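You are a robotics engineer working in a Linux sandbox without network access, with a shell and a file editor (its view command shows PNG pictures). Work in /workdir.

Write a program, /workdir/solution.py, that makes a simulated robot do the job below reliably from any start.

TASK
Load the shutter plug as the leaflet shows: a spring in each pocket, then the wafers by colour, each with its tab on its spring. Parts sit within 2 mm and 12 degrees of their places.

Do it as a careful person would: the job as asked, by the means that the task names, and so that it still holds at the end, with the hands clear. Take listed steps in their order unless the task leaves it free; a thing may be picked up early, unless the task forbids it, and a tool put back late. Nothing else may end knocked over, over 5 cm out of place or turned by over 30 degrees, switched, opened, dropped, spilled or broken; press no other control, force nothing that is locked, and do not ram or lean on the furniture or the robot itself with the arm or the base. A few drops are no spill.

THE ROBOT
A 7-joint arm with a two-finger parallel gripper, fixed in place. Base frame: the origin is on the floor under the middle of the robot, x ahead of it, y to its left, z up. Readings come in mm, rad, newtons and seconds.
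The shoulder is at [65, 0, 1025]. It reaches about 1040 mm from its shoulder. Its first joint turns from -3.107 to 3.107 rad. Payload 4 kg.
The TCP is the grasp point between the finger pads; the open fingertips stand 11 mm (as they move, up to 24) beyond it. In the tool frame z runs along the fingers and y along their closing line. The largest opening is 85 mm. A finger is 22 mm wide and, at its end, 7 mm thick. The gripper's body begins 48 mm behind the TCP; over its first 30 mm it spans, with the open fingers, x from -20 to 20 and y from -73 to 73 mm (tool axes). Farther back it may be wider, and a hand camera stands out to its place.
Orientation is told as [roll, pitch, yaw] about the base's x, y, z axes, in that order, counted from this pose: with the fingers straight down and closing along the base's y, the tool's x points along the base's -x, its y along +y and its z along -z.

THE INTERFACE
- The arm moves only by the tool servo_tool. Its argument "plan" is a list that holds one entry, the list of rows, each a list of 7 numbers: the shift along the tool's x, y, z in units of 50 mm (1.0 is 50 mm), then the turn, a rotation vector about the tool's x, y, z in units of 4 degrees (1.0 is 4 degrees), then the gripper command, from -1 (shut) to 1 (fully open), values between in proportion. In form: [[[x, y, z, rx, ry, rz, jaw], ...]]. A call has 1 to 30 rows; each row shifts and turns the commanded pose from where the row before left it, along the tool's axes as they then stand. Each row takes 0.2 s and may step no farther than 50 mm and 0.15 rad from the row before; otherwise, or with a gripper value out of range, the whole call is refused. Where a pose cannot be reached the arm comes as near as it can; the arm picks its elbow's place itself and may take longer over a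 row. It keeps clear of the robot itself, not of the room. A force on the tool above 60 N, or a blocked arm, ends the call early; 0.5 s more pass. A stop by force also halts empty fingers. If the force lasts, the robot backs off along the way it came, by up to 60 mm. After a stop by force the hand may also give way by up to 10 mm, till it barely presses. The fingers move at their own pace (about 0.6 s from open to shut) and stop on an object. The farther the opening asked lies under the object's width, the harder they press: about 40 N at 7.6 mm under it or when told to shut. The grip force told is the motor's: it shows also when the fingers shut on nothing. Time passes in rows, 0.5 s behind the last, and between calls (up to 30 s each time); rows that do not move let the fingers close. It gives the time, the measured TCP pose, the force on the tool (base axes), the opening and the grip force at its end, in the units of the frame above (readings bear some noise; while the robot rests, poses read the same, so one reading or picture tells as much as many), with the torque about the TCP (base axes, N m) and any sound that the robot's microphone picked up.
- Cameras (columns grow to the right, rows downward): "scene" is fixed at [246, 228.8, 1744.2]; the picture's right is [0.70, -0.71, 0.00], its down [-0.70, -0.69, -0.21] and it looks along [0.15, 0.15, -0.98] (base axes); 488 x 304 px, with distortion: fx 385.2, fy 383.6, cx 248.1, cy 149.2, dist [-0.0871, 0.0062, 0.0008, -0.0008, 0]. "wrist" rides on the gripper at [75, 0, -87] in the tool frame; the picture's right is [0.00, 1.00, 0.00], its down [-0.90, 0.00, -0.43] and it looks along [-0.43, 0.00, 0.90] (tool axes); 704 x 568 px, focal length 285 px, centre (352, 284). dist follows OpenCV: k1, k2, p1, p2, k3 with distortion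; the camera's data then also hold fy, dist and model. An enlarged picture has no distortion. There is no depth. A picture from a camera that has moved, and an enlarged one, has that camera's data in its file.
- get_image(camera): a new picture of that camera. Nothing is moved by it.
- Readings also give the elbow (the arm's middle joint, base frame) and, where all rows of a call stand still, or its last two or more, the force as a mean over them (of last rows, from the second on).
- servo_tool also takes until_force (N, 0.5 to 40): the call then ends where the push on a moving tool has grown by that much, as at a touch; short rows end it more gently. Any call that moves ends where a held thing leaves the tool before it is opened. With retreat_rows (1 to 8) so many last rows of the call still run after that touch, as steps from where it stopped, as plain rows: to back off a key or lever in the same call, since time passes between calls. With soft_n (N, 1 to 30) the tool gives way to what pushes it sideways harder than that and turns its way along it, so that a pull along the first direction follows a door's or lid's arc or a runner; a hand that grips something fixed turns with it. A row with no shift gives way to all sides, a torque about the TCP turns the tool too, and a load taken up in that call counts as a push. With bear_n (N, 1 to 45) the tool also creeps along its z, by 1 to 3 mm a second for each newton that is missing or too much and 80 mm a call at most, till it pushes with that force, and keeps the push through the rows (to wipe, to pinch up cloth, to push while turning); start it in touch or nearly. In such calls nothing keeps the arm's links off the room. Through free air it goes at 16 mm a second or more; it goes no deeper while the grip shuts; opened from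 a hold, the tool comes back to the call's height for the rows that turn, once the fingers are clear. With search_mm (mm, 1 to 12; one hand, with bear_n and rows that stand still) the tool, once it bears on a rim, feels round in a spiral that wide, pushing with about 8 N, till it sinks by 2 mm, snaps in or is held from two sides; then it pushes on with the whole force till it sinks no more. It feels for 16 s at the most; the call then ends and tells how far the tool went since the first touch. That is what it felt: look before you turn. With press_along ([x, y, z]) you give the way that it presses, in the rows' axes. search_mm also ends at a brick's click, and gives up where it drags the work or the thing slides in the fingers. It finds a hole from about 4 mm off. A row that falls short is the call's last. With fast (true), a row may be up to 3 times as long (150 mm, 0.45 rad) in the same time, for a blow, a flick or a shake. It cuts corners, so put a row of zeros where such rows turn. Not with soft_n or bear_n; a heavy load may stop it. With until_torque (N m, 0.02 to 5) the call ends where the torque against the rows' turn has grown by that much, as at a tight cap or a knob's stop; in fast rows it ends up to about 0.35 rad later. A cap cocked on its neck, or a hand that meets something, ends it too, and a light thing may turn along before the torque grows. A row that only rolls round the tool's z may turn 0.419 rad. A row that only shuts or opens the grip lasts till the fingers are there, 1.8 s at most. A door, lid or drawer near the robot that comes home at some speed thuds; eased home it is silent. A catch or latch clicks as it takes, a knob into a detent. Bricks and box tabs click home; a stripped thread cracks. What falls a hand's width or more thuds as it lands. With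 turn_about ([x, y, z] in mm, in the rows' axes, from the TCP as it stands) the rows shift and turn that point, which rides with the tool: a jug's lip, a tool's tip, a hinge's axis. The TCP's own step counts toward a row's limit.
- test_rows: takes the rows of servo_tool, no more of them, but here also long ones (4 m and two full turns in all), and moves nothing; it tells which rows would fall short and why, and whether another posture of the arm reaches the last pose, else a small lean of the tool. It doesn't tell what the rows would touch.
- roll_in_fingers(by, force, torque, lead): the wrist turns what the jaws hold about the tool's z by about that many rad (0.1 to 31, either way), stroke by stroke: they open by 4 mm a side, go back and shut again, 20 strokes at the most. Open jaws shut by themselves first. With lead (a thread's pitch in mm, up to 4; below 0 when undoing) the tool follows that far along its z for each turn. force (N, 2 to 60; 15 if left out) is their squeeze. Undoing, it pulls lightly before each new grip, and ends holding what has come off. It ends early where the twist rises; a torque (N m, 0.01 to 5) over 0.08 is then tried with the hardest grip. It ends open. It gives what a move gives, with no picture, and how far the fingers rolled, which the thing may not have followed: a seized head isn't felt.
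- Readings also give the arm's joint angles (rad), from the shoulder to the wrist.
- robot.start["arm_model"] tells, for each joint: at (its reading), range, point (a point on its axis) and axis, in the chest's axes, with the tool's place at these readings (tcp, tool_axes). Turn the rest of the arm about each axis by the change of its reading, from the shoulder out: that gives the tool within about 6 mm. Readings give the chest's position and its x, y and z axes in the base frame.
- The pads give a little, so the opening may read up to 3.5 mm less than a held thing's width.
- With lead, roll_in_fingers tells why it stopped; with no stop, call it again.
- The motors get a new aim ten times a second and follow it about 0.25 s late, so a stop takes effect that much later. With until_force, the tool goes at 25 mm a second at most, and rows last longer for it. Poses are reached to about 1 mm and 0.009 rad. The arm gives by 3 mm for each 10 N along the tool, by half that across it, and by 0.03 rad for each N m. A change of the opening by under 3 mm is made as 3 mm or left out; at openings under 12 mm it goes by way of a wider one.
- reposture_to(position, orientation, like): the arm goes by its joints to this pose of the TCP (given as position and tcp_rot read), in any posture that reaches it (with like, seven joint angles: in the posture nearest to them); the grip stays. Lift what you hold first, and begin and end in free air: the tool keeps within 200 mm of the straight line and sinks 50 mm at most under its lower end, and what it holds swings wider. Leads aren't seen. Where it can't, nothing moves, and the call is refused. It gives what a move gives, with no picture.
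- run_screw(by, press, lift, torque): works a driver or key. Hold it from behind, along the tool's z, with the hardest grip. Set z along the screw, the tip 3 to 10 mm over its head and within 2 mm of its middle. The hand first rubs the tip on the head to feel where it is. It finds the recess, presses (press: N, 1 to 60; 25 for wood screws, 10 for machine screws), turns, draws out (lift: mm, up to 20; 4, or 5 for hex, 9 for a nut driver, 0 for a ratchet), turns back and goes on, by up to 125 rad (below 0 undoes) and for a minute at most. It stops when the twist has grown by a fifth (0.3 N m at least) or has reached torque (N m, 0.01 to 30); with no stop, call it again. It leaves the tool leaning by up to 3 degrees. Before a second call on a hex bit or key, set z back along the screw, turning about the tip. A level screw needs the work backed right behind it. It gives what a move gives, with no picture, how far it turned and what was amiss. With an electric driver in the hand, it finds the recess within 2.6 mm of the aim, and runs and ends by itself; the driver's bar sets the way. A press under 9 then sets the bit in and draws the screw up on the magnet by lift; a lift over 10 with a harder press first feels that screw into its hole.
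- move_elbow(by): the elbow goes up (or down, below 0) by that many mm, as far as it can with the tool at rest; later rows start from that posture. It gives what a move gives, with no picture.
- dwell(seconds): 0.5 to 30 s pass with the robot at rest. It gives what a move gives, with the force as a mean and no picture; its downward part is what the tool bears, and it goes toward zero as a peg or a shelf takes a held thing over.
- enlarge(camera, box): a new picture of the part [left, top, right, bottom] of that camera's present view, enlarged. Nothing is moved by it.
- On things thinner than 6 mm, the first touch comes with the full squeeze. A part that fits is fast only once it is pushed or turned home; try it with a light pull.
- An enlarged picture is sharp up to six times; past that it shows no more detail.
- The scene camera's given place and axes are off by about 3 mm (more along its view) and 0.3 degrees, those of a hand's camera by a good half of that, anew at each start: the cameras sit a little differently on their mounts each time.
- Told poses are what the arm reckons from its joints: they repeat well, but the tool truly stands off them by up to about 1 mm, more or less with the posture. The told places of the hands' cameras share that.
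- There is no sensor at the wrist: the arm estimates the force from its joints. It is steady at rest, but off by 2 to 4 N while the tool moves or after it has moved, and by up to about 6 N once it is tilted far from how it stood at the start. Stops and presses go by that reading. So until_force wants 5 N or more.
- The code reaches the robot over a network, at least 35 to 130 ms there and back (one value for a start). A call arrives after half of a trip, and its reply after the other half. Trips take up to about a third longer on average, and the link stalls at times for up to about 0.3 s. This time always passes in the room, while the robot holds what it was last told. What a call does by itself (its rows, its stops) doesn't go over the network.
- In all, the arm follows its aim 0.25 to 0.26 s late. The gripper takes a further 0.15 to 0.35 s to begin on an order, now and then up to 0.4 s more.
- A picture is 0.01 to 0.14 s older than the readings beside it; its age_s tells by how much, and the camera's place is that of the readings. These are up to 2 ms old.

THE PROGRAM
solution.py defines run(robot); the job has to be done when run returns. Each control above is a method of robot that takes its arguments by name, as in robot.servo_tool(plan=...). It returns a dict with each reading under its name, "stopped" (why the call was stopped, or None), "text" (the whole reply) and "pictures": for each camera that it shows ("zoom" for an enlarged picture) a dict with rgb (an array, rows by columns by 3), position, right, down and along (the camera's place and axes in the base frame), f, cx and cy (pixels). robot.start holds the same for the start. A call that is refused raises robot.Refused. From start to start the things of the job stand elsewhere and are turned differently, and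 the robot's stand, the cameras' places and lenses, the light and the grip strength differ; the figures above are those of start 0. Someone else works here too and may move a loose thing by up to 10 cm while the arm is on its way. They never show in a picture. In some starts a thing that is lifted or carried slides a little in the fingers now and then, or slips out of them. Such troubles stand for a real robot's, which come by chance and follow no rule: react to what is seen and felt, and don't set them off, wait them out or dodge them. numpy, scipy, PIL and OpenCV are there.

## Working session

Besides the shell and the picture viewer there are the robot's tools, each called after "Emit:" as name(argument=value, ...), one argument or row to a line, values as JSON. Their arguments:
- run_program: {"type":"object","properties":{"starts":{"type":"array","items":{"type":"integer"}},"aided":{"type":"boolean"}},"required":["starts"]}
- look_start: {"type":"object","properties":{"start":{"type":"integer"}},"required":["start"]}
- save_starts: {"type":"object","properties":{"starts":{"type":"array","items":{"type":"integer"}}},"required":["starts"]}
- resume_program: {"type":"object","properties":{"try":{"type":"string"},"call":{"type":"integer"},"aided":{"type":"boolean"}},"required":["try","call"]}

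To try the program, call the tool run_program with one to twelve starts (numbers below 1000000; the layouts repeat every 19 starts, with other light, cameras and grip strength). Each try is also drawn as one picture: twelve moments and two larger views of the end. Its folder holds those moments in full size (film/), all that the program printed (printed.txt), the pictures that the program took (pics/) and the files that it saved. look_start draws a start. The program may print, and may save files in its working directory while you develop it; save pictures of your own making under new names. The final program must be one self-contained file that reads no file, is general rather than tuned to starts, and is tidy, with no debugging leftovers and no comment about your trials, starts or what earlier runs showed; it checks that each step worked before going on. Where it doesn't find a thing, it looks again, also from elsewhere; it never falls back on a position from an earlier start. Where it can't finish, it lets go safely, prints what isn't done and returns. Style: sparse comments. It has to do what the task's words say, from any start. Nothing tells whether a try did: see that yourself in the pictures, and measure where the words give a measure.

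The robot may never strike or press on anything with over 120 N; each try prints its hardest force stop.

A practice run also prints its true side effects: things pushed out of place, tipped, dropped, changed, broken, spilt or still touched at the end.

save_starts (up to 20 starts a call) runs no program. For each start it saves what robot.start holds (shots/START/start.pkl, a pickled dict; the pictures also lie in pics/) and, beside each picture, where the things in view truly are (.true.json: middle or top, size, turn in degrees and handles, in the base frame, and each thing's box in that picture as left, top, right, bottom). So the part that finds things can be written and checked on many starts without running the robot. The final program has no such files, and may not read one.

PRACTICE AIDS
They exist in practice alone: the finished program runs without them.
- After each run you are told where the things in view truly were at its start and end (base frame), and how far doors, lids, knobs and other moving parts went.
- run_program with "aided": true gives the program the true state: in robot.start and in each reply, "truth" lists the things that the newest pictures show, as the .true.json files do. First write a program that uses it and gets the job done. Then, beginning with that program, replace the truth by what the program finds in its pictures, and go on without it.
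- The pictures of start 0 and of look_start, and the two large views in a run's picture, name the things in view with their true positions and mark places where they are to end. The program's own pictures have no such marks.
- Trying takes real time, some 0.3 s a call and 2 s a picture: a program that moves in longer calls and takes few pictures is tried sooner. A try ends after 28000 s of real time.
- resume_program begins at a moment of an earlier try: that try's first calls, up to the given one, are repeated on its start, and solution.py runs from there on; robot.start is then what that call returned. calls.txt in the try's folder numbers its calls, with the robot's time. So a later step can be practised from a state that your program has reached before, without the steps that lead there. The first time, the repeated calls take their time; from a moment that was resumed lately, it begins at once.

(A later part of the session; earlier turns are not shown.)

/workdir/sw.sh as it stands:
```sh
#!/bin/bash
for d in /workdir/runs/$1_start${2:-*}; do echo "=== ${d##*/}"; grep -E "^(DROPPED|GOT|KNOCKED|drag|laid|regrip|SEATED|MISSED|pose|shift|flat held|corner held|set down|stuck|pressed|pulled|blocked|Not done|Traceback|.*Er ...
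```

View /tmp/a.png

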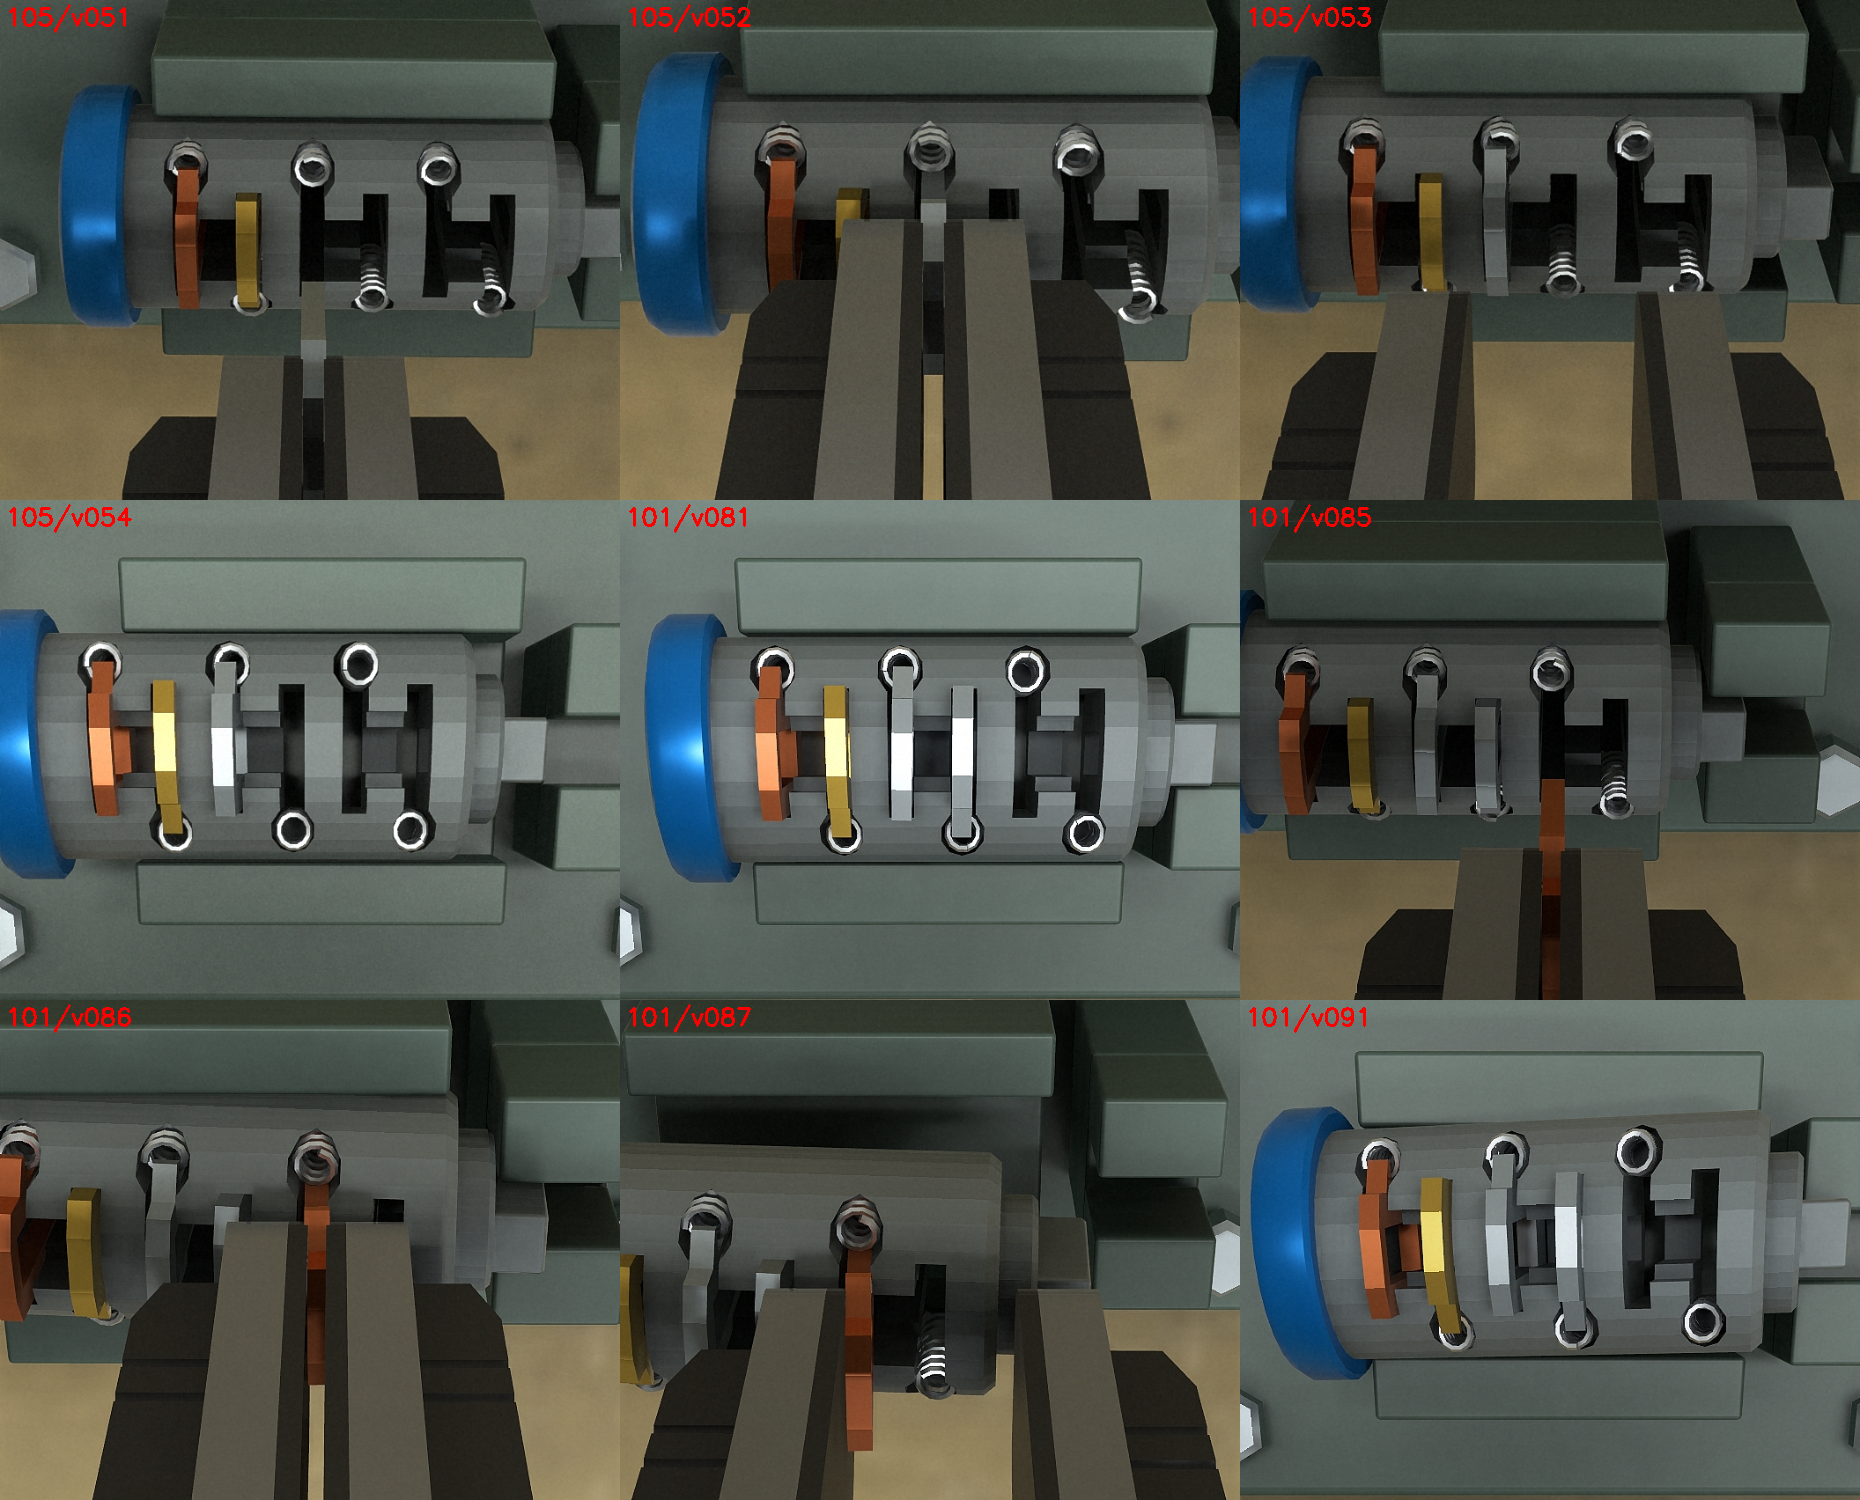

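```bash
cd /workdir && python3 - <<'EOF'
import cv2, numpy as np, glob
fs=['101/v085','101/v086','101/v087']+['101/'+f.split('/')[-1][:4] for f in sorted(glob.glob('runs/036_start101/*wrel.png'))[1:4]]
ims=[]
for f in fs:
    im=cv2.imread(glob.glob(f'runs/036_start{f}_*.png')[0]); im=(255*(im/255.)**0.6).astype(np.uint8); cv2.putText(im,f,(5,25),0,0.8,(0,0,255),2); ims.append(im)
cv2.imwrite('/tmp/a.png',np.vstack([np.hstack(ims[:3]),np.hstack(ims[3:6])]))
EOF
for s in 100 101 102 103 104 105 106 110 111; do echo == $s; awk '/^follow/{fo=$0} /^slot [0-9] .*\[/{s=$0; l=""} /^lower/{l=l" "$2":"$3} /^release/{if(s!="")print s, "|", l, "|", $0; s=""}' runs/036_start$s/log.txt | awk 'NF>0' | grep -E "^slot [0-9] [-0-9.]+ [-0-9.]+ \[" | cut -c1-150; done
```

```text
== 100
slot 0 0 0 [-16.64   0.05  18.3 ] |  4:-0.3 3:-0.4 3:-0.2 3:0.3 4:-1.4 | release [-16.64   0.19   0.2 ]
slot 1 0 0 [-9.61  0.16 17.29] |  4:-0.5 3:-0.4 3:-0.3 3:-0.3 3:-0.3 | release [-9.75  0.16  0.69]
slot 2 0 0 [-3.06 -0.24 17.71] |  4:0.4 3:0.4 3:0.2 3:-0.1 3:0.2 | release [-3.42  0.11  1.81]
slot 3 0 0 [ 3.02  0.03 17.4 ] |  4:-0.5 3:-0.1 3:-0.4 3:-0.3 3:0.3 | release [3.02 0.46 1.4 ]
slot 4 0 0 [ 9.9  -0.17 18.21] |  4:-0.5 3:-0.5 3:-0.2 3:0.6 3:-0.8 | release [10.42  0.04  2.  ]
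slot 5 0 0 [16.23  0.13 18.2 ] |  4:-0.4 3:-0.3 3:-0.3 3:-0.2 4:-0.0 | release [16.16 -0.08  1.  ]
== 101
slot 0 0.6 0 [-16.02  -0.63  17.79] |  4:0.6 3:0.4 3:0.3 3:0.3 4:-0.2 | release [-16.56  -0.28   0.89]
slot 1 0 0 [-9.57 -0.11 17.21] |  4:0.2 3:-0.1 3:0.2 3:0.2 2:-0.1 | release [-9.43 -0.25  2.31]
slot 2 0 0 [-3.05  0.14 18.  ] |  4:-0.2 3:-0.4 3:-0.1 3:0.6 4:-1.0 | release [-2.91 -0.14  0.6 ]
slot 3 0 0 [ 3.2  -0.01 18.01] |  4:-0.1 3:-0.4 3:-0.3 3:-0.2 3:-0.6 | release [3.27 0.34 1.21]
slot 4 0 0 [ 9.44  0.15 16.92] |  4:-0.3 3:-0.3 3:-0.5 3:1.3 4:-0.4 | release [10.01  0.39  0.81]
== 102
slot 0 0 0 [-16.05   0.13  17.83] |  4:-0.2 3:-0.6 3:-0.4 3:0.6 5:-1.4 | release [-15.91   0.2   -0.98]
slot 1 0 0 [-9.46 -0.38 16.8 ] |  4:0.4 3:0.3 3:0.4 3:0.3 3:0.0 | release [-9.46 -0.38  1.1 ]
slot 2 0 0 [-3.05 -0.21 17.29] |  4:-0.2 3:-0.3 3:0.0 3:0.0 2:-0.1 | release [-2.9   0.21  2.19]
slot 3 0 0 [ 3.37 -0.16 17.98] |  4:-0.3 3:-0.5 3:-0.0 3:0.1 2:0.0 | release [ 3.72 -0.8   3.08]
slot 4 0 0 [ 9.91 -0.63 17.09] |  4:0.6 3:0.4 3:0.5 3:0.6 3:-0.5 | release [ 9.69 -0.28  1.19]
slot 5 0 0 [16.78  0.22 16.81] |  4:0.2 3:0.3 3:0.5 3:0.5 3:-0.3 | release [16.64  0.08  1.01]
== 103
slot 0 0 0 [-16.6   -0.27  18.  ] |  4:0.0 3:0.1 3:-0.1 3:0.9 4:-0.9 | release [-16.53   0.08   1.  ]
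slot 1 0 0 [-9.84 -0.08 18.3 ] |  4:-0.2 3:0.1 3:0.3 3:0.0 3:0.3 | release [-10.05   0.41   2.6 ]
slot 2 0 0 [-3.33 -0.05 17.38] |  4:-0.3 3:-0.3 3:-0.0 3:-0.2 2:-0.1 | release [-3.12  0.16  2.08]
slot 3 0 0 [ 2.48 -0.03 17.67] |  4:-0.8 3:0.0 3:-0.1 3:-0.2 4:-0.1 | release [2.91 0.33 0.37]
slot 4 0 0 [10.2  -0.32 17.19] |  4:0.2 3:0.2 3:0.2 3:0.5 4:-0.3 | release [10.12  0.31  0.39]
slot 5 0 0 [15.71  0.01 17.11] |  4:-0.2 3:-0.3 3:-0.5 3:-0.2 3:-0.0 | release [15.64  0.79  0.91]
== 104
slot 0 0 0 [-16.11  -0.01  17.48] |  4:-0.3 3:-0.1 3:-0.2 3:-0.2 2:-0.3 | release [-15.55   0.28   1.98]
slot 1 0 0 [-9.79  0.2  18.08] |  4:-0.1 3:-0.5 3:-0.3 3:-0.4 3:0.2 | release [-9.29 -0.37  1.88]
slot 2 0 0 [-3.13 -0.56 17.78] |  4:-0.1 3:-0.3 3:-0.2 3:0.1 3:-0.2 | release [-2.92 -0.45  1.68]
slot 3 0 0 [ 3.02 -0.2  16.66] |  4:-0.1 3:-0.5 3:-0.5 3:0.2 3:-0.3 | release [3.02 0.22 0.56]
slot 4 0 0 [ 9.91  0.22 17.48] |  4:-0.2 3:-0.5 3:-0.1 3:-0.2 3:-0.1 | release [9.98 0.15 1.18]
slot 5 0 0 [16.07  0.22 17.01] |  4:-0.3 3:0.2 3:-0.2 3:-0.0 3:0.0 | release [16.21  0.57  1.  ]
== 105
slot 0 0 0 [-16.03  -0.02  17.76] |  4:0.5 3:0.0 3:0.3 3:0.0 3:-0.2 | release [-15.82  -0.09   1.56]
slot 1 0 0 [-10.41  -0.2   17.81] |  4:-0.0 3:0.2 3:0.1 3:-0.0 3:-0.3 | release [-10.34  -0.55   1.51]
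slot 2 0 0 [-3.21 -0.16 17.7 ] |  4:-0.2 3:-0.5 3:-0.4 3:0.9 5:-0.7 | release [-3.14  0.48 -0.1 ]
slot 3 0 0 [ 3.35  0.1  16.89] |  4:0.1 3:0.2 3:0.2 3:0.9 4:-0.7 | release [3.57 0.59 0.09]
slot 4 0 0 [ 9.82 -0.2  17.57] |  4:0.4 3:0.6 3:0.5 3:0.5 3:-0.1 | release [9.82 0.08 1.97]
slot 5 0 0 [16.49  0.13 16.99] |  4:0.0 3:0.1 3:0.1 3:0.1 2:-0.3 | release [16.56  0.2   1.79]
== 106
slot 0 0 0 [-16.11   0.08  17.52] |  4:0.1 3:-0.0 3:-0.2 3:-0.5 2:0.1 | release [-15.9    0.01   2.12]
slot 1 0 0 [-9.94 -0.04 17.98] |  4:-0.7 3:-0.6 3:-0.4 3:-0.5 2:0.1 | release [-10.08   0.67   2.58]
slot 2 0 0 [-2.93 -0.08 17.29] |  4:0.1 3:0.2 3:0.2 3:0.1 3:-0.2 | release [-2.93 -0.22  1.19]
slot 3 0 0 [ 3.36 -0.24 17.57] |  4:-0.5 3:-0.3 3:-0.1 3:-0.5 2:-0.2 | release [ 3.54 -0.38  1.87]
slot 4 0 0 [ 9.96 -0.05 17.59] |  4:-0.2 3:-0.4 3:-0.3 3:-0.4 3:0.0 | release [9.96 0.09 1.19]
slot 5 0 0 [16.26  0.18 17.8 ] |  4:-0.4 3:-0.5 3:-0.5 3:-0.3 2:0.2 | release [16.26  0.75  2.7 ]
== 110
slot 0 0 0 [-16.11  -0.25  17.45] |  4:0.5 3:0.2 3:-0.1 3:-0.2 3:0.6 | release [-16.18  -0.04   1.85]
slot 1 0 0 [-10.05  -0.62  17.2 ] |  4:0.3 3:0.2 3:0.4 3:0.1 3:0.6 | release [-9.48 -0.06  1.9 ]
slot 2 0 0 [-3.19  0.1  17.39] |  4:0.4 3:0.5 3:0.6 3:0.5 4:0.0 | release [-3.47 -0.05  0.89]
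slot 3 0 0 [ 3.5  0.1 17.5] |  4:0.3 3:0.6 3:0.3 3:0.1 2:-0.1 | release [3.36 0.1  2.5 ]
slot 4 0 0 [ 9.38  0.23 17.8 ] |  4:-0.2 3:0.1 3:-0.1 3:-0.2 2:0.1 | release [9.38 0.08 2.7 ]
== 111
slot 0 0 0 [-16.2   -0.15  17.73] |  4:-0.3 3:-0.2 3:-0.4 3:-0.1 3:-0.1 | release [-15.91   0.41   1.53]
slot 1 0 0 [-9.49 -0.19 17.81] |  4:-0.5 3:-0.2 3:-0.0 3:-0.4 3:0.1 | release [-9.14 -0.83  1.51]
slot 2 0 0 [-3.51  0.08 17.41] |  4:0.1 3:-0.2 3:0.1 3:-0.4 2:0.1 | release [-2.87 -0.14  2.11]
slot 3 0 0 [ 3.05 -0.4  17.9 ] |  4:-0.4 3:0.3 3:-0.2 3:-0.3 3:-0.1 | release [ 3.26 -0.34  1.5 ]
slot 4 0 0 [10.24 -0.29 17.81] |  4:0.2 3:-0.0 3:-0.0 3:-0.7 2:0.0 | release [10.17 -0.08  2.11]
slot 5 0 0 [16.28 -0.12 17.91] |  4:-0.6 3:-0.4 3:-0.3 3:-0.5 3:0.0 | release [16.28  0.45  1.41]
```

View /tmp/a.png

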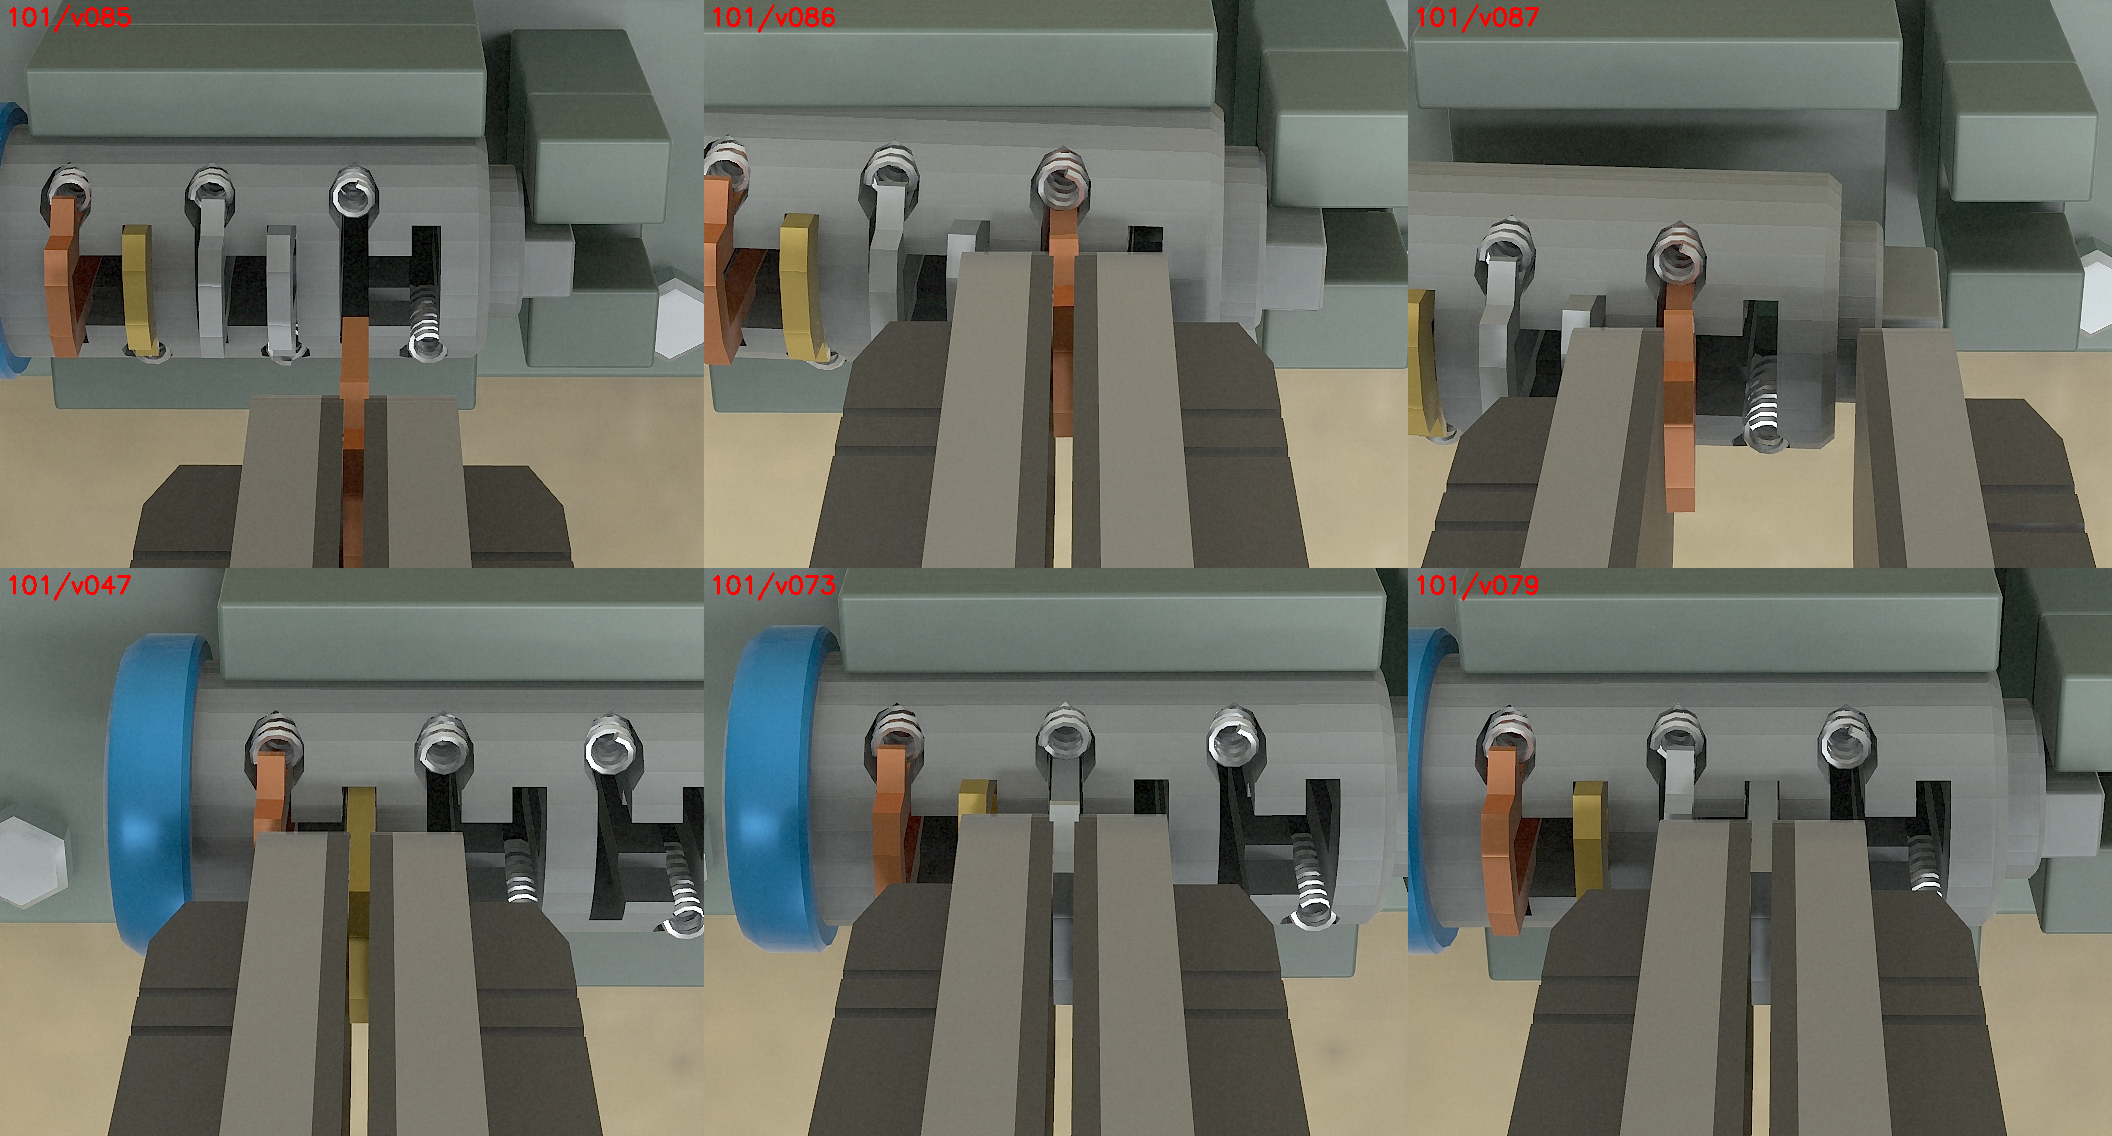

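```bash
cd /workdir && grep -n -B14 -A30 "passed its limit" runs/036_start104/log.txt | cut -c1-220 | head -80; ./sw.sh 036 110 170 | grep -vE "^(release|pressed)" | tail -110
```

```text
386-drag [-0.19  0.98  0.  ] [10.95 14.62 26.52]
387-      [v080_drag t=699.6]
388-      [v081_three t=716.9]
389-      [v082_three t=718.5]
390-      [v083_three t=720.5]
391-pose [ 42.62 -25.57  11.  ] [0.4  0.06 0.91] 0.9023223855506887 706 copper
392-shift -9.634788825617079 [-0.39 -4.05  8.83] 13.03560354281958 -106.35604579366257 False
393-touch -0.3 [511.  418.3 807.5] [1.3, -1.9, 0.5]
394-touch -0.4 [511.  418.3 805.4] [1.8, -2.4, 0.3]
395-touch 0.4 [511.  418.5 804.2] [2.0, -2.8, 1.3]
396-touch 2.4 [511.  418.5 804.2] [1.2, -3.7, 4.0]
397-touch 0.3 [512.  420.2 804. ] [1.9, -2.6, 1.2]
398-touch 2.3 [512.  420.1 804. ] [1.1, -3.4, 3.9]
399-touch 0.4 [512.7 421.9 804. ] [1.6, -1.9, 0.0]
400:   STOP 741.5 stopped in row 2: the force on the tool passed its limit at 60 N (the readings are from after the stop); the commanded pose is now the measured one [512.0, 422.7, 804.1] 0.0
401:Trying again: stopped in row 2: the force on the tool passed its limit at 60 N (the readings are from after the stop); the commanded pose is now the measured one
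402:MISSED stopped in row 2: the force on the tool passed its limit at 60 N (the readings are from after the stop); the commanded pose is now the measured one [512.  422.7 804.1] 0.0 [1.07, 1.04, 0.731, 1.14, -0.665, 1.1
403:   STOP 741.5 stopped in row 2: the force on the tool passed its limit at 60 N (the readings are from after the stop); the commanded pose is now the measured one [512.0, 422.7, 804.1] 0.0
404-      [v084_missed t=743.0]
405-      [v085_tile t=757.9]
406-spot [ 45.35 -26.44 -28.  ]
407-spot [-25.68   4.15 -28.  ]
408-spot [  3.66  23.84 -28.  ]
409-spot [ -0.95   3.29 -28.  ]
410-spot [ 19.36   3.12 -28.  ]
411-spot [-11.73  20.06 -28.  ]
412-spot [  9.61 -13.71 -28.  ]
413-spot [-13.73 -13.78 -28.  ]
414-spot [-25.06  28.65 -28.  ]
415-spot [ 43.93 -96.68 -28.  ]
416-spot [ 18.84  18.99 -28.  ]
417-spot [ 33.65 -15.74 -28.  ]
418-spot [ 28.06 -96.73 -28.  ]
419-spot [ 85.68 -92.12 -28.  ]
420-spot [145.63 -85.63 -28.  ]
421-spot [ 35.23   2.23 -28.  ]
422-spot [122.31 -88.5  -28.  ]
423-spot [101.55 -90.67 -28.  ]
424-spot [ 66.56 -94.04 -28.  ]
425-spot [-29.6  -13.36 -28.  ]
426-      [v086_slots t=760.4]
427-slid 0.4820594853418735 0.8695652173913043
428-slot 0 1.4413253 1.477527
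429-slot 1 1.4709492 1.1996288
430-slot 2 1.3090596 1.3118252
431-slot 3 1.3888954 1.2387497
432-slot 4 0.08018139 0.3890766
433-slot 5 0.11446254 0.39385864
MISSED the wafer does not stand up [520.  139.  813.4] 0.0 [0.04, 0.72, -0.39, 1.69, 0.36, 0.79, 2.42]
pose [ 165.37 -134.35   20.25] [-0.02  0.05 -1.  ] 0.98 707 copper
shift -7.62 [0.55 0.85 8.74] 14.20 147.11 False
drag [-0.72  0.69  0.  ] [ 0.36  8.12 -1.08]
pose [ 154.15 -122.93   20.29] [-0.07  0.13 -0.99] 0.97 4029 copper
shift -11.61 [-3.89  1.37 12.72] 14.27 -33.43 False
drag [ 0.46 -0.89  0.  ] [-1.83 -7.56 -2.07]
pose [ 162.46 -139.17   20.46] [ 0.07 -0.   -1.  ] 0.96 2744 copper
shift -8.86 [0.54 0.85 9.51] 14.16 147.41 False
drag [-0.72  0.69  0.  ] [ 0.26  7.78 -1.08]
pose [ 149.27 -126.79   20.15] [ 0.25 -0.   -0.97] 0.97 2944 copper
shift -12.09 [-2.83  2.99 11.75] 13.74 147.24 False
drag [-0.87 -0.49  0.  ] [-7.44  2.55 -2.32]
pose [ 132.93 -136.36   19.97] [ 0.03  0.05 -1.  ] 0.98 2644 copper
shift -7.68 [ 3.92 -1.29  9.01] 14.19 147.65 False
drag [-0.53  0.85  0.  ] [ 1.94  8.11 -0.81]
pose [ 125.38 -122.47   19.33] [ 0.22 -0.12 -0.97] 0.98 3329 copper
shift -9.59 [ 0.5   0.78 10.6 ] 14.21 147.56 False
drag [-0.81  0.59  0.  ] [-0.88  8.11 -1.7 ]
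pose [ 112.17 -112.01   19.71] [0.01 0.04 1.  ] 0.98 4976 copper
shift -15.96 [ 3.04 -2.79 17.28] 14.20 -208.33 False
drag [-0.72 -0.69  0.  ] [-8.01  0.57 -0.39]
pose [ 100.67 -124.44   20.38] [-0.04  0.04  1.  ] 0.98 3958 copper
shift -13.73 [-0.48 -0.89 14.63] 14.21 -208.41 False
drag [-0.19  0.98  0.  ] [ 4.5   7.23 -1.35]
pose [  98.05 -106.62   20.36] [ 0.07  0.03 -1.  ] 0.97 3019 copper
shift -16.68 [ 4.01 -0.94 17.61] 14.17 152.79 False
drag [0.01 1.   0.  ] [ 5.39  5.44 -1.39]
pose [ 98.71 -89.34  20.48] [ 0.08  0.03 -1.  ] 0.98 4142 copper
shift -18.67 [ 4.   -1.01 19.49] 14.15 151.81 False
drag [-0.38  0.92  0.  ] [ 3.32  7.88 -1.55]
MISSED the wafer does not stand up [476.6 248.2 797.3] 0.0 [1.03, 0.84, 0.82, 1.71, -0.75, 0.92, -1.85]
pose [ 92.11 -71.62  19.24] [ 0.09 -0.1   0.99] 0.98 4240 copper
shift -15.42 [-10.43   6.03  15.74] 14.16 -25.07 False
drag [-0.75  0.66  0.  ] [-0.21  9.23 -0.99]
pose [ 78.12 -58.87  20.02] [ 0.06  0.02 -1.  ] 0.98 3506 copper
shift -9.01 [0.42 0.91 9.95] 14.18 155.47 False
drag [0.99 0.14 0.  ] [ 7.1  -3.64 -0.85]
pose [ 97.8  -56.1   20.43] [ 0.04  0.04 -1.  ] 0.98 4250 copper
shift -18.39 [ 4.07 -0.69 19.55] 14.19 156.29 False
drag [-0.13  0.99  0.  ] [ 4.93  6.67 -1.27]
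pose [ 95.71 -36.8   19.93] [-0.01  0.04 -1.  ] 0.99 3547 copper
shift -8.91 [ 4.07 -0.69 10.06] 14.20 156.09 False
drag [-0.52  0.86  0.  ] [ 2.13  8.13 -0.6 ]
pose [ 91.68 -20.6    1.72] [ 0.06 -0.04 -1.  ] 0.96 1176 copper
shift -16.15 [-3.81  1.57 17.26] 14.20 -8.27 False
drag [-0.54  0.84  0.  ] [ 1.91  8.17 -1.64]
pose [82.98 -6.19  1.34] [ 0.08 -0.01 -1.  ] 0.96 1028 copper
shift -5.23 [12.02 -0.71  5.78] 14.15 171.79 False
drag [0.11 0.99 0.  ] [ 6.88  5.07 -1.03]
pose [85.41  8.84  1.08] [ 0.06  0.02 -1.  ] 0.96 1026 copper
shift 1.96 [ 4.09  0.5  -1.1 ] 14.17 172.85 False
flat held 13.9 [ 0.86 -0.32  0.51] tilt 88.80 -4.55
MISSED stopped in row 4: the held thing left the tool; the commanded pose is now the measured one [525.2 305.1 839.6] 8.1 [0.78, 0.79, 0.36, 1.39, -0.30, 1.00, -0.37
pose [ 82.55 -18.61   1.7 ] [0.02 0.02 1.  ] 0.97 918 copper
shift -5.10 [4.66 6.58 6.19] 14.19 -118.13 False
drag [-0.41  0.91  0.  ] [ 2.54  7.72 -1.23]
pose [76.07 -1.86  1.71] [-0.07  0.04  1.  ] 0.96 796 copper
shift -9.99 [-4.17 -6.84 10.77] 11.40 61.46 False
drag [0.85 0.52 0.  ] [ 7.85 -1.38 -1.6 ]
pose [91.88  8.28  1.92] [-0.04  0.06  1.  ] 0.96 862 copper
shift 2.81 [ 0.88 -0.5  -1.77] 14.22 60.32 False
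flat held 13.9 [1.16 0.16 0.06] tilt -86.65 0.81
laid [-0.02 -0.11  0.26] 13.9
regrip [-0.43  0.71  0.13] 13.9
set down [ 0.51 -0.5   0.43]
pose [ -91.78 -101.12    1.66] [-0.07  0.01 -1.  ] 0.96 717 copper
shift 1.99 [-3.46  2.25 -1.5 ] 14.16 -47.19 False
flat held 13.9 [0.32 0.41 0.27] tilt 89.58 -4.28
laid [ 0.22 -0.1   0.37] 13.9
regrip [-1.49  0.46 -0.27] 13.9
MISSED stopped in row 24: the held thing left the tool; the commanded pose is now the measured one [347.6 336.8 870.2] 9.3 [1.06, 0.54, 0.34, 1.77, -0.28, 0.89, -0.
pose [-65.42 -83.62   1.34] [ 0.06  0.02 -1.  ] 0.96 819 copper
shift 2.21 [ 4.09  0.56 -1.36] 14.17 173.72 False
flat held 13.9 [ 0.75 -0.36  0.41] tilt 88.91 -4.76
MISSED stopped in row 20: the held thing left the tool; the commanded pose is now the measured one [413.  388.5 840. ] 8.1 [0.68, 0.73, -0.25, 1.50, 0.21, 0.92, 1.0
pose [-41.7  -18.74  10.27] [-0.23 -0.93  0.28] 0.53 212 steel
pose [-87.28 -19.92   1.33] [ 0.1   0.03 -0.99] 0.96 595 copper
shift 2.14 [ 3.9  -7.05 -1.37] 14.14 111.91 False
flat held 13.9 [0.27 0.55 0.31] tilt 88.18 -7.36
set down [ 0.79  0.56 -0.57]
pose [ -80.78 -104.88    1.23] [ 0.06  0.04 -1.  ] 0.96 1042 copper
shift 2.32 [ 0.69  0.71 -1.26] 14.18 135.62 False
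flat held 13.9 [0.13 0.39 0.41] tilt 87.50 0.05
laid [-0.35  0.32  0.28] 13.9
regrip [-0.64  0.62 -0.15] 13.9
MISSED stopped in row 23: the held thing left the tool; the commanded pose is now the measured one [349.6 338.8 870.2] 7.5 [0.96, 0.53, 0.20, 1.75, -0.20, 0.89, -0.9
pose [-42.61 -19.33  10.49] [-0.38 -0.89  0.26] 0.51 209 steel
pose [   2.38 -112.11   26.91] [-0.28 -0.96 -0.1 ] 0.89 560 steel
pose [ 25.74 -96.62  24.37] [ 0.35  0.93 -0.12] 0.88 428 brass
pose [-143.8  -156.05    1.23] [0.1 0.  1. ] 0.96 781 copper
shift 1.76 [ 0.89 12.01 -1.27] 14.13 -89.45 False
flat held 13.9 [0.08 0.21 0.21] tilt 89.98 -12.33
set down [0.15 0.2  0.07]
pose [ 100.85 -145.64    1.69] [0.05 0.04 1.  ] 0.96 1079 copper
shift 2.87 [ 0.71  0.7  -1.69] 14.19 -45.47 False
flat held 13.9 [ 1.23 -0.06  0.18] tilt 87.58 0.54
laid [0.31 0.   0.37] 13.9
regrip [-1.37  0.25 -0.55] 13.9
set down [-0.24  0.04 -0.34]
pose [  99.84 -146.71   10.98] [ 0.03  1.   -0.03] 0.99 508 copper
stuck 3.20
stuck 3.40
MISSED the plug is not seen clearly [451.3 347.1 822.7] 85.3 [0.89, 0.75, 0.29, 1.53, -0.26, 0.89, 0.27]
MISSED the plug is not seen clearly [451.9 349.  822.5] 85.3 [0.86, 0.74, 0.23, 1.54, -0.20, 0.87, 0.23]
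MISSED the plug is not seen clearly [451.5 348.5 823. ] 85.3 [0.85, 0.74, 0.21, 1.53, -0.18, 0.88, 0.21]
MISSED the plug is not seen clearly [451.8 348.5 823. ] 85.3 [0.82, 0.74, 0.16, 1.53, -0.14, 0.88, 0.17]
MISSED the plug is not seen clearly [451.1 347.9 822.9] 85.3 [0.80, 0.74, 0.13, 1.53, -0.11, 0.87, 0.15]
Not done (the plug was not found). Counted from the blue end, springs [] and wafers [6] are not in.
real time 2691.12
```

```bash
cd /workdir && sed -n 335,392p runs/036_start104/log.txt | grep -v "^spot" | cut -c1-200; ./sw.sh 036 104 150 | grep -vE "^(release|pressed)" | tail -50;  ./sw.sh 036 110 170 | grep -vE "^(release|pressed)" | head -64 | tail -45; python3 - <<'EOF'
import cv2, numpy as np, glob
fs=['104/v077','104/v080','104/v081','104/v084']
fs+=['110/'+f.split('/')[-1][:4] for f in sorted(glob.glob('runs/036_start110/*drag.png'))[:8]]
ims=[]
for f in fs:
    g=glob.glob(f'runs/036_start{f}_*.png')[0]
    im=cv2.imread(g); im=cv2.resize(im,(480,387)); cv2.putText(im,g[14:],(5,25),0,0.7,(0,0,255),2); ims.append(im)
cv2.imwrite('/tmp/a.png',np.vstack([np.hstack(ims[k:k+4]) for k in (0,4,8)]))
EOF
```

```text
touch 0.2 [520.  414.1 797.7] [2.1, -1.9, 0.7]
touch 2.1 [520.3 414.3 797.6] [1.5, -2.1, 3.5]
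touch 0.2 [521.7 414.7 797.7] [2.5, -1.4, 0.4]
touch 2.2 [521.7 414.7 797.7] [1.6, -2.3, 3.2]
touch 0.0 [523.9 415.1 797.7] [1.8, -1.5, -1.2]
touch 0.3 [524.3 414.6 796. ] [1.5, -1.8, -0.5]
touch 1.3 [524.3 414.6 795. ] [2.7, -2.9, 2.1]
      [v069_drag t=597.0]
drag [0.52 0.86 0.  ] [17.13  3.88 16.57]
      [v070_drag t=601.3]
      [v071_three t=608.1]
      [v072_three t=609.8]
      [v073_three t=611.7]
pose [ 42.39 -25.12  11.81] [0.44 0.03 0.9 ] 0.8847980512576357 455 copper
shift -7.483475688450085 [ -3.21 -11.57   6.01] 10.367424936534096 -104.14910799433257 False
touch -0.0 [515.5 414.4 808.2] [1.2, -1.4, 0.0]
touch -0.0 [515.6 414.4 806.2] [1.8, -2.7, 0.4]
touch -0.2 [515.9 414.7 804. ] [0.8, -2.8, 1.6]
touch -0.1 [515.8 414.7 802.1] [1.1, -2.4, 1.7]
touch 0.0 [515.9 414.8 800.2] [0.9, -2.6, 2.0]
touch 0.2 [516.  414.7 798.4] [1.5, -2.8, 1.9]
touch 1.7 [516.3 414.9 797.9] [1.4, -3.0, 3.7]
touch 0.5 [517.4 415.3 797.9] [1.4, -1.2, 1.3]
touch 2.5 [517.4 415.3 797.9] [0.6, -2.1, 3.9]
touch 0.7 [519.3 416.7 797.9] [1.9, -0.6, 2.0]
touch 2.7 [519.3 416.7 797.9] [1.2, -1.3, 4.2]
touch 0.2 [521.  417.3 798.2] [1.3, -0.8, -0.4]
touch 2.1 [521.2 417.5 798.1] [1.1, -1.3, 2.3]
touch 0.2 [522.9 418.1 798.2] [0.5, -1.7, -0.6]
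touch 2.0 [523.2 418.4 798. ] [0.4, -1.6, 2.4]
      [v074_drag t=647.6]
drag [0.32 0.95 0.  ] [16.38  7.25 20.16]
      [v075_drag t=651.8]
      [v076_three t=659.1]
      [v077_three t=660.7]
      [v078_three t=662.6]
pose [ 42.36 -25.33  11.01] [0.43 0.   0.9 ] 0.898876670557034 513 copper
shift -7.171712605205016 [-0.1  -4.1   5.82] 12.815962997682123 -104.15913327448258 False
touch -0.1 [512.4 417.4 806.9] [2.5, -0.9, -0.2]
touch 0.8 [512.7 417.6 805.8] [1.6, -0.7, -1.1]
touch 1.0 [512.9 417.8 804. ] [1.6, -0.1, 0.5]
touch 3.0 [512.9 417.8 804. ] [0.2, -1.4, 4.6]
touch 0.3 [513.6 419.6 804.3] [2.3, -1.6, 0.0]
touch 2.1 [513.9 419.7 804.1] [1.3, -2.2, 3.9]
touch 0.9 [515.1 420.9 804.7] [2.3, -0.6, -0.2]
touch 2.2 [515.2 420.9 804. ] [1.6, -1.7, 2.3]
touch 0.2 [516.5 422.4 804.4] [1.3, -1.8, 0.7]
touch 2.0 [516.7 422.7 804.2] [0.8, -2.6, 3.8]
touch -0.2 [517.4 424.6 803.9] [2.4, -1.4, 1.1]
touch 1.7 [517.4 424.6 803.8] [1.5, -2.2, 4.2]
      [v079_drag t=695.4]
drag [-0.19  0.98  0.  ] [10.95 14.62 26.52]
      [v080_drag t=699.6]
      [v081_three t=716.9]
      [v082_three t=718.5]
      [v083_three t=720.5]
pose [ 42.62 -25.57  11.  ] [0.4  0.06 0.91] 0.9023223855506887 706 copper
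shift -9.634788825617079 [-0.39 -4.05  8.83] 13.03560354281958 -106.35604579366257 False
=== 036_start104
MISSED stopped in row 9: the held thing left the tool; the commanded pose is now the measured one [500.1 449.2 838.8] 0.0 [0.99, 0.96, 0.46, 1.05,
pose [ 42.48 -25.33  11.3 ] [0.43 0.   0.9 ] 0.86 1322 copper
shift -7.90 [ -3.1  -11.6    6.54] 10.30 -103.29 False
drag [0.52 0.86 0.  ] [17.13  3.88 16.57]
pose [ 42.39 -25.12  11.81] [0.44 0.03 0.9 ] 0.88 455 copper
shift -7.48 [ -3.21 -11.57   6.01] 10.36 -104.14 False
drag [0.32 0.95 0.  ] [16.38  7.25 20.16]
pose [ 42.36 -25.33  11.01] [0.43 0.   0.9 ] 0.89 513 copper
shift -7.17 [-0.1  -4.1   5.82] 12.81 -104.15 False
drag [-0.19  0.98  0.  ] [10.95 14.62 26.52]
pose [ 42.62 -25.57  11.  ] [0.4  0.06 0.91] 0.90 706 copper
shift -9.63 [-0.39 -4.05  8.83] 13.03 -106.35 False
MISSED stopped in row 2: the force on the tool passed its limit at 60 N (the readings are from after the stop); the commanded pose is now the measured
pose [ 42.42 -25.33  10.92] [ 0.43 -0.02  0.9 ] 0.85 1333 copper
shift -11.10 [-0.03 -4.1   9.92] 12.94 -103.14 False
drag [0.95 0.32 0.  ] [ 7.08 -3.48 -1.55]
pose [ 60.22 -22.75   5.6 ] [-0.53  0.19  0.83] 0.98 1286 copper
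shift -9.32 [ -4.61 -11.12   7.57] 10.50 -107.89 False
drag [0.93 0.38 0.  ] [ 7.7  -3.07 -2.4 ]
pose [ 63.59 -22.     1.87] [-0.08  0.05  1.  ] 0.96 756 copper
shift -5.65 [-6.75 -9.93  6.15] 11.39 -122.25 False
drag [ 0.97 -0.23  0.  ] [ 4.37 -6.54 -1.97]
pose [ 78.74 -24.85   1.5 ] [-0.04  0.03  1.  ] 0.96 856 copper
shift 2.33 [ 0.85 -0.55 -1.49] 14.20 -122.68 False
flat held 14.1 [ 0.58 -0.12  0.33] tilt 88.12 -0.71
MISSED stopped in row 7: the held thing left the tool; the commanded pose is now the measured one [510.5 422.2 840.9] 15.3 [0.79, 0.90, 0.08, 1.1, 
pose [109.99 -25.65   1.61] [-0.05  0.01  1.  ] 0.96 892 copper
shift 1.99 [ 2.11 -3.55 -1.35] 14.18 -225.06 False
flat held 14.1 [ 0.59  0.3  -0.01] tilt 89.76 -4.44
laid [-0.18  0.62  0.27] 13.5
regrip [-1.98  0.34 -0.77] 14.1
MISSED stopped in row 30: the held thing left the tool; the commanded pose is now the measured one [403.8 403.8 803. ] 7.2 [1.15, 0.82, 0.50, 1.53
pose [-14.66 -80.13   1.38] [ 0.07 -0.01 -1.  ] 0.97 903 copper
shift 2.17 [ 0.95  0.34 -1.41] 14.17 109.57 False
flat held 14.1 [-0.17  0.68  0.43] tilt 90.85 0.21
laid [ 0.03  0.58 -0.03] 14.1
regrip [-2.36  0.51 -1.04] 14.1
set down [0.26 0.18 0.62]
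pose [ -39.31 -145.99   11.91] [ 0.04  1.   -0.06] 0.97 566 copper
real time 988.73
MISSED stopped in row 1: the held thing left the tool; the commanded pose is now the measured one [467.7 139.3 805.3] 0.0 [0.89, 0.76, 0.88, 1.91, -0.79, 0.85, 1.43
pose [ 157.97 -141.82   23.6 ] [ 0.35  0.93 -0.11] 0.88 485 copper
shift 12.0 [-2.15 -3.37 -1.17] 4.41 57.94 True
flat held 2.0 [-0.41  0.36 -3.63] tilt 21.12 -3.56
MISSED stopped in row 4: the held thing left the tool; the commanded pose is now the measured one [465.3 145.3 870.1] 0.0 [0.89, 0.60, 0.80, 1.83, -0.51, 0.93, -1.94
pose [ 174.44 -138.25   20.52] [ 0.1  -0.03 -0.99] 0.98 3587 copper
shift -9.72 [-2.64  3.17 10.44] 14.16 143.83 False
drag [-0.85  0.52  0.  ] [-1.48  8.38 -1.55]
pose [ 157.68 -128.81   20.42] [ 0.04 -0.01 -1.  ] 0.98 4236 copper
shift -15.66 [-9.86  6.85 16.57] 11.39 143.33 False
drag [-0.36 -0.93  0.  ] [-6.79 -3.11 -0.74]
pose [ 152.54 -143.74   20.56] [-0.05  0.04  1.  ] 0.97 3616 copper
shift -12.59 [ 2.7  -3.12 13.45] 14.20 -215.01 False
drag [ 0.07 -1.    0.  ] [-4.53 -5.74 -1.69]
pose [ 154.12 -164.96   18.11] [ 0.04 -0.01 -1.  ] 0.97 3175 copper
shift -11.01 [ 3.78 -1.64 11.88] 14.19 142.30 False
drag [0.79 0.61 0.  ] [ 8.8  -0.91  1.5 ]
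pose [ 168.63 -153.49   20.86] [0.   0.04 1.  ] 0.97 4705 copper
shift -14.90 [-0.6  -0.81 16.13] 14.20 -216.67 False
drag [ 0.69 -0.73  0.  ] [ 0.31 -7.86 -1.46]
pose [ 181.32 -165.57   20.37] [ 0.03 -0.   -1.  ] 0.98 3010 copper
shift -9.72 [-2.54  3.26 10.62] 14.19 142.12 False
drag [0.41 0.91 0.  ] [17.19  6.49  7.75]
pose [ 191.86 -156.65   19.83] [ 0.05 -0.1  -0.99] 0.99 3045 copper
shift -10.32 [-2.53  3.25 11.17] 14.25 141.94 False
drag [0.24 0.97 0.  ] [15.56  9.83  7.63]
pose [ 192.14 -157.     19.98] [ 0.04  0.01 -1.  ] 0.98 2266 copper
shift -8.12 [-2.68  3.14  9.  ] 14.19 144.66 False
drag [-0.95  0.3   0.  ] [-2.71  7.48 -0.42]
pose [ 174.19 -150.6    19.95] [ 0.    0.03 -1.  ] 0.98 2925 copper
shift -9.88 [ 0.6   0.82 11.05] 14.20 143.93 False
drag [-0.53  0.85  0.  ] [ 2.19  8.71 -0.65]
pose [ 165.43 -134.52   20.52] [-0.04  0.05 -1.  ] 0.98 3007 copper
shift -10.55 [ 0.55  0.85 11.49] 14.21 147.02 False
drag [0.78 0.63 0.  ] [18.37 -2.1  12.82]
MISSED the wafer does not stand up [520.  139.  813.4] 0.0 [0.04, 0.72, -0.39, 1.69, 0.36, 0.79, 2.42]
pose [ 165.37 -134.35   20.25] [-0.02  0.05 -1.  ] 0.98 707 copper
shift -7.62 [0.55 0.85 8.74] 14.20 147.11 False
drag [-0.72  0.69  0.  ] [ 0.36  8.12 -1.08]
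pose [ 154.15 -122.93   20.29] [-0.07  0.13 -0.99] 0.97 4029 copper
shift -11.61 [-3.89  1.37 12.72] 14.27 -33.43 False
drag [ 0.46 -0.89  0.  ] [-1.83 -7.56 -2.07]
pose [ 162.46 -139.17   20.46] [ 0.07 -0.   -1.  ] 0.96 2744 copper
shift -8.86 [0.54 0.85 9.51] 14.16 147.41 False
drag [-0.72  0.69  0.  ] [ 0.26  7.78 -1.08]
```

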